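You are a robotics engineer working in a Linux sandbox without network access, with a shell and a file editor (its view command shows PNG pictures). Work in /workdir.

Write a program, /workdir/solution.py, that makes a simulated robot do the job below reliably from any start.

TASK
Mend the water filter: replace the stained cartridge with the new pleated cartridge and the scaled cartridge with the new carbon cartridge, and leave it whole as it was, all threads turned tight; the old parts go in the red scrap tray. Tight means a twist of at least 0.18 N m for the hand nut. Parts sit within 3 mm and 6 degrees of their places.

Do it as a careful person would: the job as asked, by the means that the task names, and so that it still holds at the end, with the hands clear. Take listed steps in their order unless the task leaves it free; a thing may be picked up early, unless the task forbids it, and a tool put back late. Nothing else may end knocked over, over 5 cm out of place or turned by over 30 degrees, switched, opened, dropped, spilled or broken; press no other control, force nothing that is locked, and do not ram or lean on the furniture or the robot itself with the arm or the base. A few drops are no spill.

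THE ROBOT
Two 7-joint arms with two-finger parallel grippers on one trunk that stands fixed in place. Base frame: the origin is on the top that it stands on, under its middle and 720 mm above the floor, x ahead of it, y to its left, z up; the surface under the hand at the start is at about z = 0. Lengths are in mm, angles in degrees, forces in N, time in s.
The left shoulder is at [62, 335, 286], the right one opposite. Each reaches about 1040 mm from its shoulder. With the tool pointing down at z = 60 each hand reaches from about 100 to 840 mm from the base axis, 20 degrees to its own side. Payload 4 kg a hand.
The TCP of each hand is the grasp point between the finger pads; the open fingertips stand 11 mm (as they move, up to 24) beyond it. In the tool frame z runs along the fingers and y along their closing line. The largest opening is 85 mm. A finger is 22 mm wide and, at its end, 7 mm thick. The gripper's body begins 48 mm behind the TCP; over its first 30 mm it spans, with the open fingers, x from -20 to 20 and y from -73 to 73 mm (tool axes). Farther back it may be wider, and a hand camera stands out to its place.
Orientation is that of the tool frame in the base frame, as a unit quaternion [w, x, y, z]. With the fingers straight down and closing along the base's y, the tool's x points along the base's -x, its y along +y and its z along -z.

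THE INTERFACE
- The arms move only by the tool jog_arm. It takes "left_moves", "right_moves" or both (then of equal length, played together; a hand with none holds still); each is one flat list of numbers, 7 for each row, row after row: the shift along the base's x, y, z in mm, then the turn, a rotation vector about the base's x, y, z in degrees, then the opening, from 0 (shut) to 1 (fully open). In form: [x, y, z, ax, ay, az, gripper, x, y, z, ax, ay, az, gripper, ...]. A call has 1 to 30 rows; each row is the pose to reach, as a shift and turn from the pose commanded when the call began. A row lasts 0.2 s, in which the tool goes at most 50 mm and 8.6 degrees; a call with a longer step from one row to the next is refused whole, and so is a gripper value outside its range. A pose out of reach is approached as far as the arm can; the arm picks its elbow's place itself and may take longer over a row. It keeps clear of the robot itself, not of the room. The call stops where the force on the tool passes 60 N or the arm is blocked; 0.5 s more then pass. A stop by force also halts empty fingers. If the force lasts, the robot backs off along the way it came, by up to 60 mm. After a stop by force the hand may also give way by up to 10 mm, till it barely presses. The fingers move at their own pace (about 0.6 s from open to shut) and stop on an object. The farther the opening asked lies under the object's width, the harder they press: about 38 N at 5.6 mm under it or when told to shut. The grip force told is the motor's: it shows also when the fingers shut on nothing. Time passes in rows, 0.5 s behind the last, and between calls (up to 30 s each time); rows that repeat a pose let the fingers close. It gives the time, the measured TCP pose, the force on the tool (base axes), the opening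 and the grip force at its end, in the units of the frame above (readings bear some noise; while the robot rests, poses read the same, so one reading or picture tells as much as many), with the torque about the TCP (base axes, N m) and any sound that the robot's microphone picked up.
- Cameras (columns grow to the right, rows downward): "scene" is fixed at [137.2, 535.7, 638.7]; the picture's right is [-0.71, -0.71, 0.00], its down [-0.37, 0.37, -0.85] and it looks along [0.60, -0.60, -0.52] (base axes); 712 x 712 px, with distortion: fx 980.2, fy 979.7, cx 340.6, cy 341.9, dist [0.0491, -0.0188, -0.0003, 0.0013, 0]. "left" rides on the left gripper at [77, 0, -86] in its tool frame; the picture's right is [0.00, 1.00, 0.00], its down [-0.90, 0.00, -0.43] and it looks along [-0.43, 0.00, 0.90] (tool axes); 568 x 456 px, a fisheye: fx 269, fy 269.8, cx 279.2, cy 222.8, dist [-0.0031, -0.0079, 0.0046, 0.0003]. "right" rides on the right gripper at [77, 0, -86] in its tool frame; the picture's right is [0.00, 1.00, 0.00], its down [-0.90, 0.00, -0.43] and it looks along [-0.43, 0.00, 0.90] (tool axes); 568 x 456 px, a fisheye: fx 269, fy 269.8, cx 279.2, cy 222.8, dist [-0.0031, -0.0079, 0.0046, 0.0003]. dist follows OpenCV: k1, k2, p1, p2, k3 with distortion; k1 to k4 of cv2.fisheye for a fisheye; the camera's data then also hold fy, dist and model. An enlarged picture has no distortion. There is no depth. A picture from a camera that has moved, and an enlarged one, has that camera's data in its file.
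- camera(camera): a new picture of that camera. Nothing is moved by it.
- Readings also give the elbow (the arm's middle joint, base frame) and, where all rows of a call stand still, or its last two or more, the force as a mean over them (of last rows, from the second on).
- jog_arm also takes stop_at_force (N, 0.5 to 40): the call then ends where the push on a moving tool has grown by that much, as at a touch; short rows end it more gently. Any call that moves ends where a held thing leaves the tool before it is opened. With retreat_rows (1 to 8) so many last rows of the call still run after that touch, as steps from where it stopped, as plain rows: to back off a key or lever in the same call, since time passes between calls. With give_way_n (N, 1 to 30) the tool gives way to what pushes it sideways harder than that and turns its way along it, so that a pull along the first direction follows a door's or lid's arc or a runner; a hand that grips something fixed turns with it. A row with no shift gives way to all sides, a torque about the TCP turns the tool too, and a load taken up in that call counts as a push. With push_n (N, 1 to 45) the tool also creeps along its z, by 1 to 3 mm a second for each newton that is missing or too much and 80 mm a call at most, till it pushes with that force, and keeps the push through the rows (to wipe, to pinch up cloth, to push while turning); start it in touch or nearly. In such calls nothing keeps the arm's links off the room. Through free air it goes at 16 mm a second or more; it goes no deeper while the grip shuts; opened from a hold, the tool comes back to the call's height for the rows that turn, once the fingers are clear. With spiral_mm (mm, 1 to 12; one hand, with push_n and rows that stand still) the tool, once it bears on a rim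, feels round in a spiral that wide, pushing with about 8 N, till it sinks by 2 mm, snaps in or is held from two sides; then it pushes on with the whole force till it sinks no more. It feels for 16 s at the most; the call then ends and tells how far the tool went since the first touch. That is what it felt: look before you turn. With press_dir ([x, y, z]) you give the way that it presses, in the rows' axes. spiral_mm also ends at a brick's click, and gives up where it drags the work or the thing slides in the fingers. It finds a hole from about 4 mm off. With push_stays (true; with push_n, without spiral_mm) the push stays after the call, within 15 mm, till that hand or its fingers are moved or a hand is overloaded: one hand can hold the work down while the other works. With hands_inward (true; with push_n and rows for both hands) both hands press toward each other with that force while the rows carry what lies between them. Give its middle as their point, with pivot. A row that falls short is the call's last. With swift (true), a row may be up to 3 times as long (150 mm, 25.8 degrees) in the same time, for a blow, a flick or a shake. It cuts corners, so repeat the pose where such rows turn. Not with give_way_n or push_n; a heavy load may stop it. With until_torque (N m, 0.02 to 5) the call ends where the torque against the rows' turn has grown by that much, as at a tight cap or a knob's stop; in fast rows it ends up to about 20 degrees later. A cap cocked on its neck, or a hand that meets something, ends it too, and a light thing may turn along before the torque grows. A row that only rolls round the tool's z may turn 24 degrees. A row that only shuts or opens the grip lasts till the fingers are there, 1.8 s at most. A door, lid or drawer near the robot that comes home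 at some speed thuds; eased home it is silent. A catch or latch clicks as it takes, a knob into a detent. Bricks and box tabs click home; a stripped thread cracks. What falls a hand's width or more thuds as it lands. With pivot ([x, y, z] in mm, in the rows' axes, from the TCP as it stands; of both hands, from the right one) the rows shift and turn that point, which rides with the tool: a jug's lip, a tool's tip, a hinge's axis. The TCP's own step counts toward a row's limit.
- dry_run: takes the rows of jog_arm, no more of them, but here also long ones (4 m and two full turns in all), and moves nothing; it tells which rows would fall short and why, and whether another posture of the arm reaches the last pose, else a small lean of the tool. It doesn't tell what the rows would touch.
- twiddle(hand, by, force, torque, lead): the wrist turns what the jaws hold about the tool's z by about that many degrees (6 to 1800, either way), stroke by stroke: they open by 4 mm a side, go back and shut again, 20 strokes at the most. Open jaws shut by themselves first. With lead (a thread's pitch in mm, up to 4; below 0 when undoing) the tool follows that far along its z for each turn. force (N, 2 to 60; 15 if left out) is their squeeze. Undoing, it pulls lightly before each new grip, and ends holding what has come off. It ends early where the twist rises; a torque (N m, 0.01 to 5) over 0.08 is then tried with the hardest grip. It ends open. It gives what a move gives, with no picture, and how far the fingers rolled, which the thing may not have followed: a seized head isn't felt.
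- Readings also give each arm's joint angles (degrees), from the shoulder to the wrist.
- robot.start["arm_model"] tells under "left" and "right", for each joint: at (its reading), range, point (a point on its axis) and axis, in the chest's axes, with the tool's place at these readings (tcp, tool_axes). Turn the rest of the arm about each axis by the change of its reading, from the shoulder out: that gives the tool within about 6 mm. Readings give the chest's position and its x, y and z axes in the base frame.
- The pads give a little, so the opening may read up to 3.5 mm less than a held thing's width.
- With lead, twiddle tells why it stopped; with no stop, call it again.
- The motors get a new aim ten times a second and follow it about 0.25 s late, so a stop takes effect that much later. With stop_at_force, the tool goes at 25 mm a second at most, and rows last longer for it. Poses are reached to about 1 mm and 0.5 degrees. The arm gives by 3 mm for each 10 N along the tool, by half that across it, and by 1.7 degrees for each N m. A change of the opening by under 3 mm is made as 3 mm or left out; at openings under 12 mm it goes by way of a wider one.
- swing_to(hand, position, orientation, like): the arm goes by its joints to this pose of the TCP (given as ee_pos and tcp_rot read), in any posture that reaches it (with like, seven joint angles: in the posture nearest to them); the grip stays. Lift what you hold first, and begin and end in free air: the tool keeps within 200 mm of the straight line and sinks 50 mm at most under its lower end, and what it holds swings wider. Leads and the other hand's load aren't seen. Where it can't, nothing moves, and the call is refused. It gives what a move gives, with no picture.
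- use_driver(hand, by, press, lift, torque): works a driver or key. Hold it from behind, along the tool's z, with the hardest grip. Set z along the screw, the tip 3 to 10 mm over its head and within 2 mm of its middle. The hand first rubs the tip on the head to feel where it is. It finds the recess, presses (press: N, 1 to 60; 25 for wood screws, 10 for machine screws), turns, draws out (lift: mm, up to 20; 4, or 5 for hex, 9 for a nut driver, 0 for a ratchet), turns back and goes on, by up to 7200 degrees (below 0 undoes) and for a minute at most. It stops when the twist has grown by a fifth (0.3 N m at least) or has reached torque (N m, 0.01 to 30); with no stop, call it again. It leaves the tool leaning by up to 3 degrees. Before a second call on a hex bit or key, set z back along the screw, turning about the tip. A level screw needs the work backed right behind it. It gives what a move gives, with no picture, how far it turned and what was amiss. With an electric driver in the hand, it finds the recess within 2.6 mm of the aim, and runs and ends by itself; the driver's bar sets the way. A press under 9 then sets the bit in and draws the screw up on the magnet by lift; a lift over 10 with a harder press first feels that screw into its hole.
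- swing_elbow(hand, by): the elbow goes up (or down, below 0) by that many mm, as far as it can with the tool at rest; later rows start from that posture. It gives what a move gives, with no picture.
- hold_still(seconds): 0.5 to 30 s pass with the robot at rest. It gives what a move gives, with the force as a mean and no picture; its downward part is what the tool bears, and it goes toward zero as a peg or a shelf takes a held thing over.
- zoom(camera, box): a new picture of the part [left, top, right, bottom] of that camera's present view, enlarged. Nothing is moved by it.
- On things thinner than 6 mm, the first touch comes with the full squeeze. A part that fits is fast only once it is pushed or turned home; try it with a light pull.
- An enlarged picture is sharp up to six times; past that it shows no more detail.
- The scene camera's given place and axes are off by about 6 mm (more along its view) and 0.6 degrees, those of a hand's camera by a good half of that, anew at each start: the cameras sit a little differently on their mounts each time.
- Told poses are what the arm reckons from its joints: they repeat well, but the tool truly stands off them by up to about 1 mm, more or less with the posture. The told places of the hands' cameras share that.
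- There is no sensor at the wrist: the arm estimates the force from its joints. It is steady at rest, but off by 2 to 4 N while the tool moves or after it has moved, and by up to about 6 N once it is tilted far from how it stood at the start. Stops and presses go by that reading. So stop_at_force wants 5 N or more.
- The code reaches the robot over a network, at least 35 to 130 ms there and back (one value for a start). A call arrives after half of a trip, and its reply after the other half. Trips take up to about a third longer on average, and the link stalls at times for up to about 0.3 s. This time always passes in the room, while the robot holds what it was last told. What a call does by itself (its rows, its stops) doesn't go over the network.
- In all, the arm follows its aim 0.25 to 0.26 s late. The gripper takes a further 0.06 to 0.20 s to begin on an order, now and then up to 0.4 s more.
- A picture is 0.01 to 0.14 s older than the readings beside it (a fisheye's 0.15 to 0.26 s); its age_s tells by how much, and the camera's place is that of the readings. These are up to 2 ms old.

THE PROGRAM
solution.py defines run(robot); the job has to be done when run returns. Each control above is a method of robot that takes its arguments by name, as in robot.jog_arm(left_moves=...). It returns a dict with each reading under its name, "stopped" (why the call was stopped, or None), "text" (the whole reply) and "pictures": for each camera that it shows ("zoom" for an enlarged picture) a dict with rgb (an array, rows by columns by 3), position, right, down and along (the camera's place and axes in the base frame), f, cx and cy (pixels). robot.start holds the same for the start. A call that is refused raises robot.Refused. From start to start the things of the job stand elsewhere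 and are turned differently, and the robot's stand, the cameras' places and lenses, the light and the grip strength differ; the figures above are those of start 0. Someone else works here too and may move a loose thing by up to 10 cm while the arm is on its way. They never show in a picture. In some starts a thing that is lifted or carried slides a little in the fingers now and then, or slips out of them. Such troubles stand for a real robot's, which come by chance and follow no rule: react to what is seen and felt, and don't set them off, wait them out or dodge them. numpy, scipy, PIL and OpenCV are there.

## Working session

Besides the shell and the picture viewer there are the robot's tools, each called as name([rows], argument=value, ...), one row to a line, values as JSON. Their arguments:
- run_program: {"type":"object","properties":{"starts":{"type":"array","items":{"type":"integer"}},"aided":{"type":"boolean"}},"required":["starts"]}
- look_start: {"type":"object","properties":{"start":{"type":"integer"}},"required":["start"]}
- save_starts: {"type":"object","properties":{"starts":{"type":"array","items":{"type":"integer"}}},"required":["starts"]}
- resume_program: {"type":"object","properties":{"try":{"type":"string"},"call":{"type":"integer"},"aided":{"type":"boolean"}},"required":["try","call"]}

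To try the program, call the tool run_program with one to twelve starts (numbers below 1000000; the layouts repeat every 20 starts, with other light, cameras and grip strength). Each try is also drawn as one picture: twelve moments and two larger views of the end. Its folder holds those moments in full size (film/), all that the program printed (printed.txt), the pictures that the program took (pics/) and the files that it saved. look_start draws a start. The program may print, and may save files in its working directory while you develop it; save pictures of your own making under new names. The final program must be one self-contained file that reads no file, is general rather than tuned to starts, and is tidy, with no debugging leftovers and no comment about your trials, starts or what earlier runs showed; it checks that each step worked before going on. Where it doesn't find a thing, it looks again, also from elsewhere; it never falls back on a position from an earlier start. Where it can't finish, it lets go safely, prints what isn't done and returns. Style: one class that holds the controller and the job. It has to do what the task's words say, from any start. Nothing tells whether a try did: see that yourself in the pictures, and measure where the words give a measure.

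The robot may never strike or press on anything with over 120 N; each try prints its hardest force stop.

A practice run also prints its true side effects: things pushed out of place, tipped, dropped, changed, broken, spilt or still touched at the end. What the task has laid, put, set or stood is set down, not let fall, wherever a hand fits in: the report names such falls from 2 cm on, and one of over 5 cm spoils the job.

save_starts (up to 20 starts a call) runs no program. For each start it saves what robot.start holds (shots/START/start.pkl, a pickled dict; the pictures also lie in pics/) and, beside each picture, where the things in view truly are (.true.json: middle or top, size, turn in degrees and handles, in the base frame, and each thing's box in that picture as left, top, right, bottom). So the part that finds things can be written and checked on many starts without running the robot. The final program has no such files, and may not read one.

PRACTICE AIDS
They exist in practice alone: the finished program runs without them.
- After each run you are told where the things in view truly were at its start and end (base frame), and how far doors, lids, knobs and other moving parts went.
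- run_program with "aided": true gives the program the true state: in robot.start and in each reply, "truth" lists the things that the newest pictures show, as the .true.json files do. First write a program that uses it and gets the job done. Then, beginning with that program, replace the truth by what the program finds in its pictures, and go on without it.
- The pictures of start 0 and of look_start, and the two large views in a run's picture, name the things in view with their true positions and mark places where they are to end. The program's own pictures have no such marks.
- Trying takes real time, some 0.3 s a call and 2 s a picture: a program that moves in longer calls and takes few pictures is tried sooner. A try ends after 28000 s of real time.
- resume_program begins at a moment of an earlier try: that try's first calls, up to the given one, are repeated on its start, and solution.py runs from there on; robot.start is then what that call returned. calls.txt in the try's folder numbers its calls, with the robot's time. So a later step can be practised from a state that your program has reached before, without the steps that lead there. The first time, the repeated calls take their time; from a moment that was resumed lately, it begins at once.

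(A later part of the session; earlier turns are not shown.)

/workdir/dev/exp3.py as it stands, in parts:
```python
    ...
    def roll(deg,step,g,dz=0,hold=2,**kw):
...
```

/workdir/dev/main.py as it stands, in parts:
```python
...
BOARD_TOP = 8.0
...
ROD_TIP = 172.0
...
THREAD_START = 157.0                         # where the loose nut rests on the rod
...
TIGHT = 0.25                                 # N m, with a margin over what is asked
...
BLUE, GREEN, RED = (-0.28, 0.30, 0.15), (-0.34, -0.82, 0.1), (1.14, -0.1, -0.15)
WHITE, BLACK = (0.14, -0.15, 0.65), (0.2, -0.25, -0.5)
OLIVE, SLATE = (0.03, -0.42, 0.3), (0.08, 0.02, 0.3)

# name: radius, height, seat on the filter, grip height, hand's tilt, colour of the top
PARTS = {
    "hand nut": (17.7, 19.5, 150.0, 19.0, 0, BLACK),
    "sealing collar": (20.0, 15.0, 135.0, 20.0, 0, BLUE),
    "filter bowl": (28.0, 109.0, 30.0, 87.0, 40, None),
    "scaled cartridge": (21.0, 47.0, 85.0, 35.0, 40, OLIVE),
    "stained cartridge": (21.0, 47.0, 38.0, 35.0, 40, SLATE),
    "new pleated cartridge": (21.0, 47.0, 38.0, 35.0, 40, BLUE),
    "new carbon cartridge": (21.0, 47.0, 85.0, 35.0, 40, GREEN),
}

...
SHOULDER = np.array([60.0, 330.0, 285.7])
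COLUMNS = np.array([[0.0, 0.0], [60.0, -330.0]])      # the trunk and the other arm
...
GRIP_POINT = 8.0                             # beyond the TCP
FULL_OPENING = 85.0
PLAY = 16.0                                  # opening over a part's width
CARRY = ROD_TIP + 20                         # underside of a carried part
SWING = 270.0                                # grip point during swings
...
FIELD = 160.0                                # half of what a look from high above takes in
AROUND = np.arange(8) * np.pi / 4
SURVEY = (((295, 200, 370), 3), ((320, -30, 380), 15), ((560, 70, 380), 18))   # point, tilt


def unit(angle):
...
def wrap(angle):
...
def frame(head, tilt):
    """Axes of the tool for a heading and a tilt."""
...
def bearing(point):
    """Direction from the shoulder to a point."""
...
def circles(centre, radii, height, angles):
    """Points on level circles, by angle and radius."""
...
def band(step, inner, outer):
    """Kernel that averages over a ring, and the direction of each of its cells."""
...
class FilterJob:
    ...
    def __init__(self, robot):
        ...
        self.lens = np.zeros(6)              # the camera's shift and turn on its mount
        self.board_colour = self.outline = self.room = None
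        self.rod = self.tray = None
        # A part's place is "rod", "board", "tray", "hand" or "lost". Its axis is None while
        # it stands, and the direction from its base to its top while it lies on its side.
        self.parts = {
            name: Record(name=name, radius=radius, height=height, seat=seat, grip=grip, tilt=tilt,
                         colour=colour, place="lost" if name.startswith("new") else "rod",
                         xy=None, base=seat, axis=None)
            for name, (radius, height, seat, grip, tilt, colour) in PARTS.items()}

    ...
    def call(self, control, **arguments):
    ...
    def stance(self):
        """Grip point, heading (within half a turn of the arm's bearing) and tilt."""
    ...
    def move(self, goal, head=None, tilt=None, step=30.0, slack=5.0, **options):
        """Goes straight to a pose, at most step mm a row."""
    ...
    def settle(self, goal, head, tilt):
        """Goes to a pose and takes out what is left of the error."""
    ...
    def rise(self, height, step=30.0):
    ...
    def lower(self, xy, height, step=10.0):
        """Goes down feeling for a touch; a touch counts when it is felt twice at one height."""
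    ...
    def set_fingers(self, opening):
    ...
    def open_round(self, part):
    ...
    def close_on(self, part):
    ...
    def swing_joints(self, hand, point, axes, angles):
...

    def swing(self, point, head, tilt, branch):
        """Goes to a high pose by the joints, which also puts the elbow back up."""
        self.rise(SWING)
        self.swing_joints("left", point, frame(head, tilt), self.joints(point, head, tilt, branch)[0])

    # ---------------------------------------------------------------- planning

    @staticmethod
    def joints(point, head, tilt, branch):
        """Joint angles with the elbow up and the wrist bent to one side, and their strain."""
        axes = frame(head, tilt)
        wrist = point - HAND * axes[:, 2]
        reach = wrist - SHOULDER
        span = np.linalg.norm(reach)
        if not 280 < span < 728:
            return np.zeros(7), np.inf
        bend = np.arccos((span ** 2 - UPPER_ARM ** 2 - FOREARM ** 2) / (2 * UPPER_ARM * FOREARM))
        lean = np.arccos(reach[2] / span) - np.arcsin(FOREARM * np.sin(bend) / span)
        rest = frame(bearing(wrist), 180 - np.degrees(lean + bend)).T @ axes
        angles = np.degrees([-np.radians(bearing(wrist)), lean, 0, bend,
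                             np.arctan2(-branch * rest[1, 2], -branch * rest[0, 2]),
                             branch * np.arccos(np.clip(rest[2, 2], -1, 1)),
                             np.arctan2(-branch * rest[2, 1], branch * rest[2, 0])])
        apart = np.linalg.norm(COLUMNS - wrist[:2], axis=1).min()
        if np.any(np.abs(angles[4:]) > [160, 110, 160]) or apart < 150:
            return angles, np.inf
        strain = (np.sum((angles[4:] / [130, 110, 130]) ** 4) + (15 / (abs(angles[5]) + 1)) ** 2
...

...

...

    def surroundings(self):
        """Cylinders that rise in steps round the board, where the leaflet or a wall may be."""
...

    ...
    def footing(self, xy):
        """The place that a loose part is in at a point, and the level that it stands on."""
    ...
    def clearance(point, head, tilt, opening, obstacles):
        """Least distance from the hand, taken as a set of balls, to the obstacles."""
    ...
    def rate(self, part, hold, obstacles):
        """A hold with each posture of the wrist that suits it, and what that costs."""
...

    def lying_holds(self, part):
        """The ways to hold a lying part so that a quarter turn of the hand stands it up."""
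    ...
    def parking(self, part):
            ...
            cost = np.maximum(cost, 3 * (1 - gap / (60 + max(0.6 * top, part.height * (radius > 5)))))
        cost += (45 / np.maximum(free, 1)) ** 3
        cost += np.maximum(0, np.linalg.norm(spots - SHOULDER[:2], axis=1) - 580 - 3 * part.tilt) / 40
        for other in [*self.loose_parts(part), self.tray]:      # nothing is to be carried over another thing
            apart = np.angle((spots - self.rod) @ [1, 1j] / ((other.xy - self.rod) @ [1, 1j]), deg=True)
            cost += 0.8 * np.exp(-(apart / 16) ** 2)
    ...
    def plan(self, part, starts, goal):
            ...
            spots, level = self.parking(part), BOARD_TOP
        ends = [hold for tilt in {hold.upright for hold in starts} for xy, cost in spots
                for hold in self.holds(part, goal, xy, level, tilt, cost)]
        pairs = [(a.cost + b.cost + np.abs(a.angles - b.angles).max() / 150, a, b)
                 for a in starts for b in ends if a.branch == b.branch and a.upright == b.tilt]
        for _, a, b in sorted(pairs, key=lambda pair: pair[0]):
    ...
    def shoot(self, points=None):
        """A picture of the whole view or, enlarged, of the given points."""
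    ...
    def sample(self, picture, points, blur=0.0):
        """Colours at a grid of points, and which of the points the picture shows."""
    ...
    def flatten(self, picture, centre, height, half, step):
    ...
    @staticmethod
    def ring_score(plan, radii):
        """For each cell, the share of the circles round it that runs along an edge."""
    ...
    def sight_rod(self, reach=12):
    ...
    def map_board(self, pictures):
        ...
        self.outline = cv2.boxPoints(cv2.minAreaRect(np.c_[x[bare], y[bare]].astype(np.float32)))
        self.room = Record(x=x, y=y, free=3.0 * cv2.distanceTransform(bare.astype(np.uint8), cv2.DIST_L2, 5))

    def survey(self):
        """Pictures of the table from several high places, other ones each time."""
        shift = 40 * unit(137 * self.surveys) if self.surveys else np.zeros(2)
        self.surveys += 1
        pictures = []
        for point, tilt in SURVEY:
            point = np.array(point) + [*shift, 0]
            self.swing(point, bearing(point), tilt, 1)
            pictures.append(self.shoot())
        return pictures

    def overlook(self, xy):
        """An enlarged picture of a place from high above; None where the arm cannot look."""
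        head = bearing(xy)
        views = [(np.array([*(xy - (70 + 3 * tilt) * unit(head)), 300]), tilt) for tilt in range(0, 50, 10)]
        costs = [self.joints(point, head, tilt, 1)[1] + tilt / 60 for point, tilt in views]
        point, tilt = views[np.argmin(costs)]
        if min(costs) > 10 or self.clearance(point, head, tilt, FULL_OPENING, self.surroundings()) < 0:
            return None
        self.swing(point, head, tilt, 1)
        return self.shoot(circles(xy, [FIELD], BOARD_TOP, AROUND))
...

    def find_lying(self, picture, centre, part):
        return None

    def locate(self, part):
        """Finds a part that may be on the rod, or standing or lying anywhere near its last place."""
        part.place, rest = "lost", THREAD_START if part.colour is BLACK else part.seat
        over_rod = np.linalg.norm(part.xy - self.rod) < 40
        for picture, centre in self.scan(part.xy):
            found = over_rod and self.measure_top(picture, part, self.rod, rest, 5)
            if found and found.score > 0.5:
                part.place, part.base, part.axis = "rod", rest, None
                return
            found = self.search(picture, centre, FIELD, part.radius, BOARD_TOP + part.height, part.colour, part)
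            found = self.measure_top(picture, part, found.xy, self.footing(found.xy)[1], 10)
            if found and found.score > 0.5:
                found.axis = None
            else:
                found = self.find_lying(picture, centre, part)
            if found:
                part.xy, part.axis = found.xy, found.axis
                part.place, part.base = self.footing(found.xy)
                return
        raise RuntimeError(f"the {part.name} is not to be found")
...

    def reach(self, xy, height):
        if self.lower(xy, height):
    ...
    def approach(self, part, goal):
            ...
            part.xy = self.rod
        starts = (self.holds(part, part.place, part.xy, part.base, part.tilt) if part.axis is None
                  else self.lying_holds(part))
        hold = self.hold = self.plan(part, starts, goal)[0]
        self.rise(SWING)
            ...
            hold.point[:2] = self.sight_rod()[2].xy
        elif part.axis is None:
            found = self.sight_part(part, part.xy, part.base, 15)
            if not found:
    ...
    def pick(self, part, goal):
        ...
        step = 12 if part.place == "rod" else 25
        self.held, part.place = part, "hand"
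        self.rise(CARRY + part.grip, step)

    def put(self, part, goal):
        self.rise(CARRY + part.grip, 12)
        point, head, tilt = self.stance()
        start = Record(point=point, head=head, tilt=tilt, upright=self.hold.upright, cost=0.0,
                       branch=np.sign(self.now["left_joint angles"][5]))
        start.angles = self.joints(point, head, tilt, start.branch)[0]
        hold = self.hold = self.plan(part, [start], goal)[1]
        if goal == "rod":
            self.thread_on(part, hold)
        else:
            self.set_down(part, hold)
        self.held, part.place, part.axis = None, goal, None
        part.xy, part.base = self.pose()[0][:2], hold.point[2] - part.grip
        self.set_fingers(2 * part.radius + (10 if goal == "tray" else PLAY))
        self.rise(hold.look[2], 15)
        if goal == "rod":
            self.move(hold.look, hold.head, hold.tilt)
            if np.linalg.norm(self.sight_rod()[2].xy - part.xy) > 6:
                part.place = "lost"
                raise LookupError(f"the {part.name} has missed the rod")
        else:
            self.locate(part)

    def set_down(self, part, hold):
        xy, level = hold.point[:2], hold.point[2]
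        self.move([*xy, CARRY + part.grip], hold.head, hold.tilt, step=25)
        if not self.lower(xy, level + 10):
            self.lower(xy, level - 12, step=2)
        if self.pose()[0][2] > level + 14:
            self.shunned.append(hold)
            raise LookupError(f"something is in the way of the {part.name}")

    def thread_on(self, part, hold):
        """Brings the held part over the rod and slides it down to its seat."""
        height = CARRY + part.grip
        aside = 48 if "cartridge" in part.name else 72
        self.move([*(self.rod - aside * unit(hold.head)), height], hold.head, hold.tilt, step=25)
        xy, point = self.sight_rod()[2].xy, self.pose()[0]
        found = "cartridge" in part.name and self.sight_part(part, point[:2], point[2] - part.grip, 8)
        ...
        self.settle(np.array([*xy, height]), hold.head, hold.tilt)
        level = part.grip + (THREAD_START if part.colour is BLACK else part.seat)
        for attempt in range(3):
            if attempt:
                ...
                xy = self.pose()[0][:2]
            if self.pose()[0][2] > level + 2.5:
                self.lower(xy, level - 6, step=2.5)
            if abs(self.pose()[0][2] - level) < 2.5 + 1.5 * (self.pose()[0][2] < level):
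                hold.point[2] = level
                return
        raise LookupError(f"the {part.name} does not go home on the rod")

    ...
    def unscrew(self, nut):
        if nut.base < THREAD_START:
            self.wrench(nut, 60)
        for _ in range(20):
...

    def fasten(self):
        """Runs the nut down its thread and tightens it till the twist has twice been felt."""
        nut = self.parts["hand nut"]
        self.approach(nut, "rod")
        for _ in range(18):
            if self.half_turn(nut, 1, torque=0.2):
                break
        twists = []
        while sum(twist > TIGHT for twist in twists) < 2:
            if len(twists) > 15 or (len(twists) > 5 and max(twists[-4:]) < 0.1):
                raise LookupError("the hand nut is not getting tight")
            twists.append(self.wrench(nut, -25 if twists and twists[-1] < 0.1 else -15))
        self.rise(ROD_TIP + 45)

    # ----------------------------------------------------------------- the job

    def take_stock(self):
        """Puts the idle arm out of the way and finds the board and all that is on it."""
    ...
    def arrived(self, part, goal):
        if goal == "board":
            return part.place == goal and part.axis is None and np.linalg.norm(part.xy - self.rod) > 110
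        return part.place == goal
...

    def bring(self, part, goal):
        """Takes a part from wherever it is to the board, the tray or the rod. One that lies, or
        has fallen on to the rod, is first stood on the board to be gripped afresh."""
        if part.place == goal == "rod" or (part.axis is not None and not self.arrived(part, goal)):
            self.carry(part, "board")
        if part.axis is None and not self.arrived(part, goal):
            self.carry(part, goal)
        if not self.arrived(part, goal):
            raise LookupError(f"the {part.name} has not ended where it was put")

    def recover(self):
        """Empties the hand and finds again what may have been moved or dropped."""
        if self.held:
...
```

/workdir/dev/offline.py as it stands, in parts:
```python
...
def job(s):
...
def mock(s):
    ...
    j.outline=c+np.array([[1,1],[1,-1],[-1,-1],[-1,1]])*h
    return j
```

```bash
cd /workdir && cp dev/main.py dev/main_v2.py && cat > tmp/edit1.py <<'E'
import re
s=open('/workdir/dev/main.py').read()
def rep(a,b,n=1):
    global s
    assert s.count(a)==n,(s.count(a),a); s=s.replace(a,b)
def method(name,new):
    """replace a whole method"""
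    global s
    m=re.search(r'^(    @staticmethod\n)?    def %s\(.*?(?=^    def |^    @staticmethod|^    # ---|^def |^\n\ndef )'%name,s,re.S|re.M); assert m,name
    s=s[:m.start()]+(new.strip('\n')+'\n\n' if new.strip() else '')+s[m.end():]
rep('''# name: radius, height, seat on the filter, grip height, hand's tilt, colour of the top
PARTS = {
    "hand nut": (17.7, 19.5, 150.0, 19.0, 0, BLACK),
    "sealing collar": (20.0, 15.0, 135.0, 20.0, 0, BLUE),
    "filter bowl": (28.0, 109.0, 30.0, 87.0, 40, None),
    "scaled cartridge": (21.0, 47.0, 85.0, 35.0, 40, OLIVE),
    "stained cartridge": (21.0, 47.0, 38.0, 35.0, 40, SLATE),
    "new pleated cartridge": (21.0, 47.0, 38.0, 35.0, 40, BLUE),
    "new carbon cartridge": (21.0, 47.0, 85.0, 35.0, 40, GREEN),
}''','''# name: radius, height, seat on the filter, grip height, hand's tilt, colour of the top, and the
# radius of a ring that shows on the top alone (above 0) or on the base alone (below 0)
PARTS = {
    "hand nut": (17.7, 19.5, 150.0, 19.0, 0, BLACK, -8.7),
    "sealing collar": (20.0, 15.0, 135.0, 20.0, 0, BLUE, -11.0),
    "filter bowl": (28.0, 109.0, 30.0, 87.0, 40, None, 11.7),
    "scaled cartridge": (21.0, 47.0, 85.0, 35.0, 40, OLIVE, 0),
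    "stained cartridge": (21.0, 47.0, 38.0, 35.0, 40, SLATE, 0),
    "new pleated cartridge": (21.0, 47.0, 38.0, 35.0, 40, BLUE, 0),
    "new carbon cartridge": (21.0, 47.0, 85.0, 35.0, 40, GREEN, 0),
}''')
rep('''FULL_OPENING = 85.0
''','''FINGERTIP = np.array([16.0, 11.0])           # its corner from the grip point: along, across
FULL_OPENING = 85.0
''')
rep('''AROUND = np.arange(8) * np.pi / 4
''','''AROUND = np.arange(8) * np.pi / 4
UP = np.array([0.0, 0.0, 1.0])
''')
rep('''        self.board_colour = self.outline = self.room = None
''','''        self.board_colour = self.outline = self.room = self.surroundings = None
''')
rep('''        # A part's place is "rod", "board", "tray", "hand" or "lost". Its axis is None while
        # it stands, and the direction from its base to its top while it lies on its side.
''','''        # A part's place is "rod", "board", "tray", "hand" or "lost". While it is not upright,
        # fallen holds its centre and the direction from its base to its top.
''')
rep('''                         colour=colour, place="lost" if name.startswith("new") else "rod",
                         xy=None, base=seat, axis=None)
            for name, (radius, height, seat, grip, tilt, colour) in PARTS.items()}''','''                         colour=colour, mark=mark, place="lost" if name.startswith("new") else "rod",
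                         xy=None, base=seat, fallen=None)
            for name, (radius, height, seat, grip, tilt, colour, mark) in PARTS.items()}''')
method('swing','''
    def swing(self, point, head, tilt, branch):
        """Goes to a high pose by the joints, which also puts the elbow back up. Where there is
        no direct way, it goes by a pose with the wrist straight."""
        self.rise(SWING)
        goal = "left", point, frame(head, tilt), self.joints(point, head, tilt, branch)[0]
        try:
            self.swing_joints(*goal)
        except LookupError:
            head = bearing(self.rod if self.rod is not None else point)
            point = np.array([*(SHOULDER[:2] + 445 * unit(head)), 340])
            self.swing_joints("left", point, frame(head, 45), self.joints(point, head, 45, 1)[0])
            self.swing_joints(*goal)
''')
method('bulk','''
    @staticmethod
    def bulk(part):
        """An upright cylinder (x, y, radius, top) round a loose part."""
        if not part.fallen:
            return *part.xy, part.radius, part.base + part.height
        return *part.xy, np.hypot(part.radius, part.height / 2), 2 * part.fallen.centre[2] - part.base
''')
method('surroundings','')
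method('holds','''
    def holds(self, part, place, xy, base, tilt, grip, cost=0.0):
        """The ways to hold a part at a point. From a hold's look point the camera is over the
        part, with the fingers clear of it. Its tilt and grip height at the other end of a carry
        are those it has here."""
        obstacles = np.vstack([self.obstacles(part, place == "rod"), self.surroundings])
        top = max(base + part.height, ROD_TIP * (place == "rod"))
        found = []
        for head in bearing(xy) + np.arange(-150, 151, 15):
            hold = Record(point=np.array([*xy, base + grip]), head=head, tilt=tilt, end=(tilt, grip), cost=cost,
                          look=np.array([*(xy - (0 if tilt else 70) * unit(head)), top + 40]))
            found += self.rate(part, hold, obstacles)
        return found
''')
method('lying_holds','''
    def turning_holds(self, part):
        """The ways to hold a fallen part so that tilting the hand stands it up or, if it is
        upside down, lays it on its side."""
        centre, axis = part.fallen.centre, part.fallen.axis
        obstacles = np.vstack([self.obstacles(part, np.linalg.norm(part.xy - self.rod) < 30),
                               self.surroundings, [*part.xy, 500, part.base]])
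        along, ways = part.grip - part.height / 2, []      # point, heading, change of tilt, grip height
        if axis[2] < -0.9:
            for head in range(0, 360, 20):
                ways += [(centre + along * UP + [*(4 * side * unit(head)), 0], head, 90 * side, part.radius + 4)
                         for side in (-1, 1)]
        else:
            for top in (axis,) if part.mark else (axis, -axis):
                head, lean = np.degrees([np.arctan2(top[1], top[0]), np.arccos(top[2])])
                point = centre + along * top + 4 * UP
                ways += [(point, head, lean, part.grip), (point, head + 180, -lean, part.grip)]
        found = []
        for point, head, change, grip in ways:
            for tilt in range(-45, 61, 15):
                if -50 < tilt + change < 70:
                    hold = Record(point=point, head=bearing(point) + wrap(head - bearing(point)), tilt=tilt,
                                  end=(tilt + change, grip), cost=0.0, look=point + 70 * UP)
                    found += self.rate(part, hold, obstacles)
        return found
''')
rep('''        cost += (45 / np.maximum(free, 1)) ** 3
''','''        cost += (45 / np.maximum(free, 1)) ** 3
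        walls = np.linalg.norm(spots[:, None] - self.surroundings[:, :2], axis=2).min(axis=1)
        cost += 3 * np.maximum(0, 1 - walls / (110 + 1.6 * part.height))      # room to fall over
''')
rep('''        ends = [hold for tilt in {hold.upright for hold in starts} for xy, cost in spots
                for hold in self.holds(part, goal, xy, level, tilt, cost)]
        pairs = [(a.cost + b.cost + np.abs(a.angles - b.angles).max() / 150, a, b)
                 for a in starts for b in ends if a.branch == b.branch and a.upright == b.tilt]''','''        ends = [hold for end in {hold.end for hold in starts} for xy, cost in spots
                for hold in self.holds(part, goal, xy, level, *end, cost)]
        pairs = [(a.cost + b.cost + np.abs(a.angles - b.angles).max() / 150, a, b)
                 for a in starts for b in ends if a.branch == b.branch and a.end == b.end]''')
method('ring_score','''
    @staticmethod
    def edges(plan):
        """For each cell, how clear an edge is there (up to 1) with twice its normal's angle."""
        smooth = cv2.GaussianBlur(plan.tones, (0, 0), 1.0)
        dy, dx = np.gradient(smooth, axis=(0, 1))
        xx, yy, xy = (np.sum(a * b, axis=2) * plan.shown for a, b in ((dx, dx), (dy, dy), (dx, dy)))
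        energy = xx + yy + 4 * np.median((xx + yy)[plan.shown]) + 1e-9
        return ((xx - yy + 2j * xy) / energy).astype(np.complex64)

    def ring_score(self, plan, radii):
        """For each cell, the share of the circles round it that runs along an edge."""
        edges, score = self.edges(plan), 0
        for radius in radii:
            kernel, angle = band(plan.step, radius - plan.step, radius + plan.step)
            score += cv2.filter2D(edges.real.copy(), -1, kernel * np.cos(2 * angle))
            score += cv2.filter2D(edges.imag.copy(), -1, kernel * np.sin(2 * angle))
        return score / len(radii)
''')
rep('''        self.room = Record(x=x, y=y, free=3.0 * cv2.distanceTransform(bare.astype(np.uint8), cv2.DIST_L2, 5))
''','''        self.room = Record(x=x, y=y, free=3.0 * cv2.distanceTransform(bare.astype(np.uint8), cv2.DIST_L2, 5))
        self.map_surroundings(pictures)

    def map_surroundings(self, pictures):
        """Cylinders that stand for the robot's columns and for what is round the board: they rise in
        steps from a side that has something like the leaflet along it, and keep off the bare table."""
        found = [(*xy, 50, 500) for xy in (*COLUMNS, SHOULDER[:2])]
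        for a, b in zip(self.outline, np.roll(self.outline, 1, axis=0)):
            out = (a + b) / 2 - self.outline.mean(axis=0)
            out /= np.linalg.norm(out)
            strip = np.linspace(a, b, 120)[:, None] + np.linspace(20, 110, 25)[:, None] * out
            busy = []
            for picture in pictures:
                tones, shown = self.sample(picture, np.dstack([strip, np.zeros(strip.shape[:2])]))
                busy += list((np.abs(tones[..., 2] - cv2.blur(tones[..., 2], (5, 5))) > 0.08)[shown])
            self.busy = np.mean(busy)
            steps = ((50, 110), (110, 215), (190, 500)) if np.mean(busy) > 0.15 else ((330, 500),)
            found += [(*(point + away * out), 30, top) for away, top in steps
                      for point in np.linspace(a, b, int(np.linalg.norm(b - a) / 30))]
            self.busies = getattr(self, 'busies', []) + [(out.round(), round(self.busy, 3))]
        self.surroundings = np.array(found)
''')
method('overlook','''
    def overlook(self, xy, half=FIELD, aside=0.0):
        """An enlarged picture of a place from high above it, or from about so far aside;
        None where the arm cannot look."""
        views = []
        for head in bearing(xy) + np.arange(-90, 91, 30):
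            for tilt in range(-30, 50, 10):
                axes = frame(head, tilt)
                offset, ray = axes @ self.mount.position, axes @ self.mount.axes.T @ [0, -0.36, 1]
                eye = ray * (300 + offset[2]) / ray[2]
                point = [*xy, 0] + eye - offset
                cost = self.joints(point, head, tilt, 1)[1] + np.sum((eye[:2] - aside) ** 2) / 120 ** 2
                if cost < 10 and self.clearance(point, head, tilt, FULL_OPENING, self.surroundings) > 0:
                    views.append((cost, point, head, tilt))
        if not views:
            return None
        self.swing(*min(views, key=lambda view: view[0])[1:], 1)
        return self.shoot(circles(xy, [half], BOARD_TOP, AROUND))
''')
method('find_lying','''
    def edge_view(self, picture, centre, half, part):
        """A picture's edges by direction, as they show on a level plane, less those of the other parts."""
        plan = self.flatten(picture, centre, BOARD_TOP + part.radius, half, 1.0)
        view = Record(eye=np.array(picture["position"]), level=BOARD_TOP + part.radius,
                      corner=np.array([plan.x[0, 0], plan.y[0, 0]]))
        kept = np.ones(plan.x.shape, np.uint8)
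        for other in self.parts.values():
            if other is not part and other.place != "lost" and not other.fallen:
                xy = self.rod if other.place == "rod" else other.xy
                ends = [circles(xy, [other.radius + 4], other.base + z, AROUND) for z in (0, other.height)]
                cv2.fillConvexPoly(kept, cv2.convexHull(self.cells(view, np.vstack(ends)).astype(np.int32)), 0)
        edges = self.edges(plan) * kept
        sharp = [np.maximum((edges * np.exp(-2j * angle)).real, 0).astype(np.float32) ** 3
                 for angle in np.pi * (np.arange(12) / 12 + 0.5)]
        view.edges = {slack: np.array([cv2.GaussianBlur(cv2.dilate(layer, np.ones((slack, slack))), (0, 0), slack / 5 + 0.4)
                                       for layer in sharp]) for slack in (1, 5)}
        return view

    @staticmethod
    def cells(view, points):
        """Where points show on the plane of an edge view."""
        rays = points - view.eye
        return view.eye[:2] - view.corner + rays[..., :2] * (view.level - view.eye[2]) / rays[..., 2:]

    def match(self, view, part, centres, axes, slack, end=0):
        """For each pose of a part, the share of its outline that runs along edges, or else of the
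        ring that would mark one of its ends (1 or -1)."""
        sight = view.eye - centres
        along = np.sum(sight * axes, axis=1, keepdims=True)
        toward = sight - along * axes
        apart = np.linalg.norm(toward, axis=1, keepdims=True) + 1e-6
        toward, limit = toward / apart, np.minimum(part.radius / apart, 1)
        share, zero = np.linspace(-1, 1, 17), np.zeros_like(limit)
        angles = np.stack([np.pi * share + zero] * 2 + [side * np.arccos(limit) + 0 * share for side in (-1, 1)], axis=1)
        levels = part.height / 2 * np.array([0 * share - 1, 0 * share + 1, share, share])
        radial = (np.cos(angles)[..., None] * toward[:, None, None]
                  + np.sin(angles)[..., None] * np.cross(axes, toward)[:, None, None])
        points = centres[:, None, None] + levels[..., None] * axes[:, None, None]
        cells = self.cells(view, points + (abs(part.mark) if end else part.radius) * radial)
        steps, middles = np.diff(cells, axis=2), (cells[:, :, 1:] + cells[:, :, :-1]) / 2
        weight = np.linalg.norm(steps, axis=-1)
        weight[:, 2:] *= (limit < 1)[..., None]
        if end:
            weight *= (np.arange(4) == (end > 0))[:, None]
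        elif part.colour:
            facing = (along * [-1, 1] > part.height / 2)[..., None]
            weight[:, :2] *= facing | (np.cos(np.pi * (share[1:] + share[:-1]) / 2) > limit)[:, None]
        layers = view.edges[slack]
        layer = np.rint(np.arctan2(steps[..., 1], steps[..., 0]) / np.pi * 12).astype(int) % 12
        column, row = np.moveaxis(np.clip(np.rint(middles).astype(int), 0, layers.shape[1] - 1), -1, 0)
        return np.sum(layers[layer, row, column] * weight, axis=(1, 2)) / np.sum(weight, axis=(1, 2))

    def refine(self, views, part, centre, axis):
        """The pose near a guess at which a part's outline best fits the views."""
        scatter = np.random.default_rng(0)
        for spread in (4, 4, 3, 3, 2, 2, 1, 1, 0.5):
            centres = centre + spread * scatter.normal(size=(400, 3))
            axes = axis + spread * scatter.normal(size=(400, 3)) / max(part.radius, part.height / 2)
            axes /= np.linalg.norm(axes, axis=1, keepdims=True)
            scores = np.mean([self.match(view, part, centres, axes, 5 if spread > 2 else 1) for view in views], axis=0)
            best = np.argsort(-scores)[:10]
            centre, axis = centres[best].mean(axis=0), axes[best].mean(axis=0)
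        return Record(centre=centre, axis=axis / np.linalg.norm(axis), score=scores[best].mean())

    def guess_pose(self, picture, centre, part):
        """The best fit to one picture of a part that lies or stands about."""
        view = self.edge_view(picture, centre, FIELD + part.height, part)
        steps = np.arange(-FIELD, FIELD + 1, 4)
        spots = centre + np.dstack(np.meshgrid(steps, steps)).reshape(-1, 2)
        level = BOARD_TOP * self.on_board(*spots.T)
        poses = [(np.c_[spots, level + part.radius], [*unit(angle), 0]) for angle in np.arange(0, 180, 7.5)]
        if not part.colour:
            poses.append((np.c_[spots, level + part.height / 2], UP))
            poses.append((np.array([[*self.rod, z + part.height / 2] for z in np.arange(part.seat, ROD_TIP, 4)]), UP))
        guesses = []
        for centres, axis in poses:
            scores = self.match(view, part, centres, np.tile(axis, (len(centres), 1)), 5)
            guesses.append((scores.max(), centres[np.argmax(scores)], np.array(axis)))
        guesses.sort(key=lambda guess: -guess[0])
        return max((self.refine([view], part, *guess[1:]) for guess in guesses[:6]), key=lambda fit: fit.score)

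    def find_fallen(self, picture, centre, part):
        """A part's pose in any attitude, borne out by views from two more sides, or None."""
        guess = self.guess_pose(picture, centre, part)
        if guess.score < 0.3:
            return None
        xy, half = guess.centre[:2], 50 + part.height / 2
        way = guess.axis[:2] if abs(guess.axis[2]) < 0.9 else unit(bearing(xy) + 90)
        pictures = [picture] + [self.overlook(xy, half + 20, side * 170 * way / np.linalg.norm(way)) for side in (-1, 1)]
        views = [self.edge_view(each, xy, 2 * half, part) for each in pictures if each]
        found = self.refine(views, part, guess.centre, guess.axis)
        if found.score < 0.3:
            return None
        found.axis *= self.top_end(views, part, found)
        return found

    def top_end(self, views, part, pose):
        """Which way along its axis (1 or -1) a part has its top, going by the ring on one end."""
        if not part.mark:
            return 1 if pose.axis[2] > 0 else -1
        rings = []
        for end in (1, -1):
            seen = [self.match(view, part, pose.centre[None], pose.axis[None], 5, end)[0] for view in views
                    if not part.colour or end * pose.axis @ (view.eye - pose.centre) > 60]
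            rings.append(np.mean(seen) if seen else 0.4)
        self.rings = rings
        return 1 if (rings[0] > rings[1]) == (part.mark > 0) else -1

    def find_standing(self, picture, centre, part):
        """The pose of a coloured part that stands on either end, or None."""
        found = self.search(picture, centre, FIELD, part.radius, BOARD_TOP + part.height, part.colour, part)
        base = self.footing(found.xy)[1]
        found = self.measure_top(picture, part, found.xy, base, 10)
        if not found or found.score < 0.5:
            return None
        pose = Record(centre=np.array([*found.xy, base + part.height / 2]), axis=UP)
        pose.axis = UP * self.top_end([self.edge_view(picture, found.xy, 60, part)], part, pose)
        return pose
''')
method('locate','''
    def locate(self, part):
        """Finds a part that may be on the rod, or standing or lying anywhere near its last place."""
        part.place, part.fallen = "lost", None
        over_rod = part.colour and np.linalg.norm(part.xy - self.rod) < 40
        for picture, centre in self.scan(part.xy):
            found = over_rod and self.measure_top(picture, part, self.rod, self.rest(part), 5)
            if found and found.score > 0.5:
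                part.place, part.base = "rod", self.rest(part)
                return
            found = part.colour and self.find_standing(picture, centre, part) or self.find_fallen(picture, centre, part)
            if found:
                part.xy, part.fallen = found.centre[:2], None if found.axis[2] > 0.99 else found
                part.place, part.base = self.footing(part.xy)
                if not part.fallen and np.linalg.norm(part.xy - self.rod) < 12:
                    part.place, part.base = "rod", max(found.centre[2] - part.height / 2, part.seat)
                return
        raise RuntimeError(f"the {part.name} is not to be found")
''')
rep('''    def reach(self, xy, height):''','''    @staticmethod
    def rest(part):
        """How high a part comes to rest when it is put on the rod."""
        return THREAD_START if part.colour is BLACK else part.seat

    def reach(self, xy, height):''')
rep('''        starts = (self.holds(part, part.place, part.xy, part.base, part.tilt) if part.axis is None
                  else self.lying_holds(part))
''','''        starts = (self.turning_holds(part) if part.fallen
                  else self.holds(part, part.place, part.xy, part.base, part.tilt, part.grip))
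''')
rep('''        elif part.axis is None:
''','''        elif part.fallen:
            part.place = "lost"      # to be looked for again unless it is gripped
        else:
''')
method('put','''
    def put(self, part, goal):
        self.rise(CARRY + part.grip, 12)
        point, head, tilt = self.stance()
        start = Record(point=point, head=head, tilt=tilt, end=self.hold.end, cost=0.0,
                       branch=np.sign(self.now["left_joint angles"][5]))
        start.angles = self.joints(point, head, tilt, start.branch)[0]
        hold = self.hold = self.plan(part, [start], goal)[1]
        if goal == "rod":
            self.thread_on(part, hold)
        else:
            self.set_down(part, hold)
        self.held, part.place, part.xy = None, "lost", self.pose()[0][:2]
        self.set_fingers(2 * part.radius + (10 if goal == "tray" else PLAY))
        self.rise(hold.look[2], 15)
        if goal == "rod":
            self.move(hold.look, hold.head, hold.tilt)
            if np.linalg.norm(self.sight_rod()[2].xy - part.xy) > 10:
                raise LookupError(f"the {part.name} has missed the rod")
            self.press_home(part, self.rest(part))
        else:
            self.locate(part)

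    def press_home(self, part, level):
        """Presses on a part with the fingertips, one on each side of the rod, and feels how high it sits."""
        point, head, tilt = self.stance()
        over = part.height + FINGERTIP @ unit(tilt)
        self.settle(np.array([*self.rod, point[2]]), head, tilt)
        self.set_fingers(24)
        touched = self.lower(self.rod, level + over + 14) or self.lower(self.rod, level + over - 10, step=2.5)
        base = self.pose()[0][2] - over
        self.rise(point[2], 15)
        self.open_round(part)
        part.place, part.base = "rod" if touched else "lost", level
        if abs(base - level) > 2.5:
            part.base = max(base, part.seat)
            raise LookupError(f"the {part.name} sits {base - level:.0f} mm off its seat")
''')
rep('''        level = part.grip + (THREAD_START if part.colour is BLACK else part.seat)
''','''        level = part.grip + self.rest(part)
''')
rep('''            if self.pose()[0][2] > level + 2.5:
                self.lower(xy, level - 6, step=2.5)
            if abs(self.pose()[0][2] - level) < 2.5 + 1.5 * (self.pose()[0][2] < level):
                hold.point[2] = level
                return
''','''            self.lower(xy, level - 6, step=2.5)
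            if self.pose()[0][2] < level + 10:      # it may have slid that far in the fingers
                return
''')
method('wrench','''
    def wrench(self, nut, start, angle):
        """Turns the nut anticlockwise from a heading while pressing the filter down, so that it
        cannot turn along. Gives the twist that the nut bore at the end."""
        level = nut.base + nut.grip + 1
        self.settle(np.array([*self.rod, level]), bearing(self.rod) + start, 0)
        self.close_on(nut)
        count = int(abs(angle) / 4) + 1
        rows = [float(v) for i in range(1, count + 1) for v in (0, 0, 0, 0, 0, angle * i / count, 0)]
        strained = self.call("jog_arm", left_moves=rows, push_n=12)["left_moment"][2]
        self.open_round(nut)
        twist = strained - self.now["left_moment"][2]
        self.rise(level + 12)
        return twist
''')
rep('self.wrench(nut, 60)','self.wrench(nut, 0, 60)')
method('fasten','''
    def fasten(self):
        """Runs the nut down its thread and turns it on, each stroke from where the last one ended,
        till the twist has been felt three times."""
        nut = self.parts["hand nut"]
        self.approach(nut, "rod")
        for _ in range(18):
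            if self.half_turn(nut, 1, torque=0.2):
                break
        felt = 0
        for start in range(75, -75, -15):
            felt += self.wrench(nut, start, -15) > TIGHT
            if felt == 3:
                self.rise(ROD_TIP + 45)
                return self.press_home(nut, nut.seat)
        raise LookupError("the hand nut is not getting tight")
''')
rep('part.axis is None and np.linalg.norm(part.xy - self.rod) > 110','not part.fallen and np.linalg.norm(part.xy - self.rod) > 110')
rep('''        self.held, part.place = part, "hand"
''','''        self.held, part.place, part.fallen = part, "hand", None
''')
method('bring','''
    def bring(self, part, goal):
        """Takes a part from wherever it is to the board, the tray or the rod. One that has fallen,
        or sits badly on the rod, is first stood on the board to be gripped afresh."""
        if part.place == goal == "rod":
            self.carry(part, "board")
        for _ in range(5):
            if self.arrived(part, goal):
                return
            self.carry(part, "board" if part.fallen else goal)
        raise LookupError(f"the {part.name} does not stay where it is put")
''')
open('/workdir/dev/main.py','w').write(s)
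E
python3 tmp/edit1.py && python3 -c "import ast;ast.parse(open('dev/main.py').read())" && python3 - <<'E'
s=open('/workdir/tmp/edit1.py').read()
open('/workdir/dev/ed.py','w').write(s[:s.index("rep('''# name: radius")]+"def save():\n    import ast; ast.parse(s); open('/workdir/dev/main.py','w').write(s)\n")
E
cat > tmp/t_side.py <<'E'
from offline import *
import glob
for d in sorted(glob.glob('/workdir/runs/021_start*')+glob.glob('/workdir/runs/016_start*')):
    s=int(d.split('start')[1]); j=job(s)
    fs=sorted(f for f in glob.glob(d+'/pics/*left.png') if not f.split('/')[-1].startswith('000'))[:3]
    j.map_board([load(f) for f in fs]); print(s,[(tuple(o.astype(int).tolist()),float(b)) for o,b in j.busies])
E
PYTHONPATH=dev python3 tmp/t_side.py
```

```text
Traceback (most recent call last):
  File "/workdir/tmp/t_side.py", line 1, in <module>
    from offline import *
  File "/workdir/dev/offline.py", line 1, in <module>
    import sys,json,glob,pickle,time,cv2; sys.path.insert(0,'/workdir/dev')
    ^^^^^^^^^^^^^^^^^^^^^^^^^^^^^^^^^^^^
ModuleNotFoundError: No module named 'cv2'
```

```bash
cd /workdir && echo "PP=$PYTHONPATH"; PYTHONPATH=$PYTHONPATH:dev python3 tmp/t_side.py
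```

```text
0 [((0, 1), 0.001), ((-1, 0), 0.0), ((0, -1), 0.27), ((1, 0), 0.195)]
1 [((-1, 0), 0.0), ((0, -1), 0.294), ((1, 0), 0.167), ((0, 1), 0.0)]
10 [((0, 1), 0.116), ((-1, 0), 0.011), ((0, -1), 0.0), ((1, 0), 0.292)]
12 [((-1, 0), 0.0), ((0, -1), 0.297), ((1, 0), 0.141), ((0, 1), 0.0)]
17 [((-1, 0), 0.011), ((0, -1), 0.0), ((1, 0), 0.301), ((0, 1), 0.125)]
2 [((-1, 0), 0.0), ((0, -1), 0.269), ((1, 0), 0.192), ((0, 1), 0.0)]
3 [((-1, 0), 0.008), ((0, -1), 0.0), ((1, 0), 0.286), ((0, 1), 0.111)]
4 [((-1, 0), 0.0), ((0, -1), 0.292), ((1, 0), 0.255), ((0, 1), 0.0)]
5 [((-1, 0), 0.004), ((0, -1), 0.0), ((1, 0), 0.269), ((0, 1), 0.097)]
6 [((-1, 0), 0.0), ((0, -1), 0.229), ((1, 0), 0.145), ((0, 1), 0.0)]
8 [((-1, 0), 0.0), ((0, -1), 0.182), ((1, 0), 0.139), ((0, 1), 0.0)]
9 [((-1, 0), 0.01), ((0, -1), 0.0), ((1, 0), 0.292), ((0, 1), 0.112)]
21 [((-1, 0), 0.0), ((0, -1), 0.292), ((1, 0), 0.206), ((0, 1), 0.0)]
23 [((-1, 0), 0.01), ((0, -1), 0.0), ((1, 0), 0.297), ((0, 1), 0.106)]
25 [((0, 1), 0.11), ((-1, 0), 0.008), ((0, -1), 0.0), ((1, 0), 0.304)]
27 [((-1, 0), 0.0), ((0, -1), 0.248), ((1, 0), 0.16), ((0, 1), 0.0)]
29 [((-1, 0), 0.009), ((0, -1), 0.0), ((1, 0), 0.322), ((0, 1), 0.122)]
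30 [((0, 1), 0.11), ((-1, 0), 0.006), ((0, -1), 0.0), ((1, 0), 0.274)]
32 [((-1, 0), 0.0), ((0, -1), 0.235), ((1, 0), 0.101), ((0, 1), 0.0)]
35 [((-1, 0), 0.013), ((0, -1), 0.0), ((1, 0), 0.335), ((0, 1), 0.119)]
36 [((-1, 0), 0.009), ((0, -1), 0.0), ((1, 0), 0.318), ((0, 1), 0.122)]
37 [((-1, 0), 0.008), ((0, -1), 0.0), ((1, 0), 0.286), ((0, 1), 0.117)]
38 [((0, 1), 0.104), ((-1, 0), 0.005), ((0, -1), 0.0), ((1, 0), 0.294)]
6 [((-1, 0), 0.0), ((0, -1), 0.233), ((1, 0), 0.142), ((0, 1), 0.0)]
```

```bash
cd /workdir && cat > tmp/e.py <<'E'
exec(open('/workdir/dev/ed.py').read())
rep("            self.busy = np.mean(busy)\n","")
rep("            self.busies = getattr(self, 'busies', []) + [(out.round(), round(self.busy, 3))]\n","")
rep("np.mean(busy) > 0.15","np.mean(busy) > 0.05")
save()
E
python3 tmp/e.py; python3 - <<'E'
s=open('/workdir/dev/offline.py').read()
s=s.replace("    return j\n","""    found=[(*xy,50,500) for xy in (*COLUMNS,SHOULDER[:2])]
    for a,b in zip(j.outline,np.roll(j.outline,1,axis=0)):
        out=(a+b)/2-c; out/=np.linalg.norm(out); busy=out[0]>.5 or out[1]*(-1 if A else 1)>.5
        found+=[(*(p+away*out),30,top) for away,top in (((50,110),(110,215),(190,500)) if busy else ((330,500),)) for p in np.linspace(a,b,int(np.linalg.norm(b-a)/30))]
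    j.surroundings=np.array(found)
    return j
""")
open('/workdir/dev/offline.py','w').write(s)
E
cat tmp/t_plan.py; nproc
```

```text
import sys; sys.path.insert(0,'dev')
from offline import *
steps = [("hand nut", "board"), ("sealing collar", "board"), ("filter bowl", "board"),("scaled cartridge", "tray"), ("stained cartridge", "tray"),("new pleated cartridge", "rod"), ("new carbon cartridge", "rod"),("filter bowl", "rod"), ("sealing collar", "rod"), ("hand nut", "rod")]
for s in range(20):
    j=mock(s); t=time.time(); out=[]
    for n,g in steps:
        p=j.parts[n]
        if p.place=='rod': p.xy=j.rod
        try: a,b=j.plan(p,j.holds(p,p.place,p.xy,p.base,p.tilt),g)
        except RuntimeError as e: print(s,e); break
        if s in(3,): print('   ',n,g,a.point,'%.0f'%a.head,a.angles.round(),'%.2f'%a.cost,'->',b.point,'%.0f'%b.head,b.angles.round(),'%.2f'%b.cost)
        out.append('%.1f/%.1f'%(a.cost,b.cost)); p.xy,p.base,p.place=b.point[:2],b.point[2]-p.grip,g
    print(s,' '.join(out),'%.1fs'%(time.time()-t))
2
```

```bash
cd /workdir && cat > tmp/t_plan.py <<'E'
import sys; sys.path.insert(0,'dev')
from offline import *
steps = [("hand nut", "board"), ("sealing collar", "board"), ("filter bowl", "board"),("scaled cartridge", "tray"), ("stained cartridge", "tray"),("new pleated cartridge", "rod"), ("new carbon cartridge", "rod"),("filter bowl", "rod"), ("sealing collar", "rod"), ("hand nut", "rod")]
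for s in range(20):
    j=mock(s); t=time.time(); out=[]; new=[p.xy.astype(int).tolist() for p in j.parts.values() if p.place=='board']; park=[]
    for n,g in steps:
        p=j.parts[n]
        if p.place=='rod': p.xy=j.rod
        try: a,b=j.plan(p,j.holds(p,p.place,p.xy,p.base,p.tilt,p.grip),g)
        except RuntimeError as e: print(s,e); break
        out.append('%.1f'%max(a.cost,b.cost)); p.xy,p.base,p.place=b.point[:2],b.point[2]-p.grip,g
        if g=='board': park.append(p.xy.astype(int).tolist())
    print(s,' '.join(out),'new',new,'park',park,'%.1fs'%(time.time()-t))
E
python3 tmp/t_plan.py
```

```text
0 1.3 2.1 3.9 1.8 2.8 1.5 1.6 0.6 0.9 0.9 new [[500, 25], [431, 6]] park [[451, -99], [436, 96], [556, -129]] 1.2s
1 1.3 1.7 3.8 1.8 2.8 1.3 1.5 0.7 0.9 0.9 new [[502, -4], [402, -26]] park [[466, 81], [421, -129], [541, -129]] 1.2s
2 1.1 1.8 4.3 1.8 2.8 1.9 1.8 1.2 0.9 0.9 new [[401, -42], [337, -24]] park [[481, 66], [496, -69], [541, 96]] 1.2s
3 1.0 1.0 4.1 4.1 4.1 1.6 1.5 1.5 0.3 0.3 new [[356, -196], [280, -130]] park [[421, 126], [421, -54], [421, 261]] 1.3s
4 1.4 1.4 3.9 1.8 2.8 1.7 1.6 0.6 0.9 0.9 new [[354, -46], [420, 25]] park [[466, -84], [496, 81], [556, -129]] 1.2s
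5 1.0 1.0 3.3 4.1 4.1 1.8 1.8 1.8 0.3 0.3 new [[293, -90], [276, -264]] park [[421, 126], [421, -69], [406, -204]] 1.3s
6 1.5 1.8 3.8 1.8 2.8 1.4 1.6 0.6 0.9 0.9 new [[500, 25], [403, -20]] park [[436, -114], [421, 81], [556, -144]] 1.2s
7 1.5 1.8 3.8 1.8 2.8 1.4 1.5 0.6 0.9 0.9 new [[500, 25], [411, -17]] park [[436, -114], [421, 81], [556, -144]] 1.2s
8 1.5 1.7 3.8 1.8 2.8 1.3 1.4 0.6 0.9 0.9 new [[499, 9], [419, -33]] park [[436, 81], [406, -129], [541, -144]] 1.1s
9 1.0 1.0 4.1 4.1 4.1 1.5 1.8 1.5 0.3 0.3 new [[309, -113], [298, -216]] park [[421, 126], [421, -69], [211, -144]] 1.1s
10 1.0 1.0 3.7 4.1 4.1 2.1 1.8 1.5 0.3 0.3 new [[271, -235], [354, -183]] park [[421, 126], [421, -54], [226, -129]] 1.0s
11 1.3 1.7 3.8 1.8 2.8 1.3 1.5 0.6 0.9 0.9 new [[486, -6], [398, -30]] park [[451, 81], [406, -129], [541, -144]] 1.0s
12 1.1 1.3 4.5 1.7 2.4 1.8 1.7 2.0 0.3 0.3 new [[324, -47], [418, -4]] park [[421, -114], [376, 81], [271, 51]] 1.1s
13 1.4 1.9 3.8 1.8 2.8 1.7 1.6 0.7 0.9 0.9 new [[410, -41], [420, 25]] park [[496, 81], [421, -129], [541, -129]] 1.0s
14 1.9 2.0 3.7 1.8 2.8 1.5 1.3 0.7 0.9 0.9 new [[469, 20], [428, -60]] park [[526, 96], [406, 81], [526, -129]] 1.0s
15 1.0 1.0 3.5 4.1 4.1 1.5 1.7 1.8 0.3 0.3 new [[367, -192], [284, -96]] park [[421, 126], [421, -54], [226, -219]] 1.1s
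16 1.0 1.0 3.3 4.1 4.1 1.7 1.5 1.8 0.3 0.3 new [[275, -100], [273, -216]] park [[421, 126], [421, -69], [406, -204]] 1.1s
17 1.0 1.0 3.3 4.1 4.1 1.8 1.7 1.8 0.3 0.3 new [[282, -253], [275, -96]] park [[421, 126], [421, -69], [406, -204]] 1.1s
18 1.0 1.0 4.1 4.1 4.1 1.5 1.8 1.5 0.3 0.3 new [[295, -166], [304, -236]] park [[421, 126], [421, -69], [421, 261]] 1.1s
19 1.0 1.1 3.8 4.1 4.1 2.1 1.8 1.5 0.3 0.3 new [[288, -205], [378, -174]] park [[421, 126], [421, -54], [226, -129]] 1.1s
```

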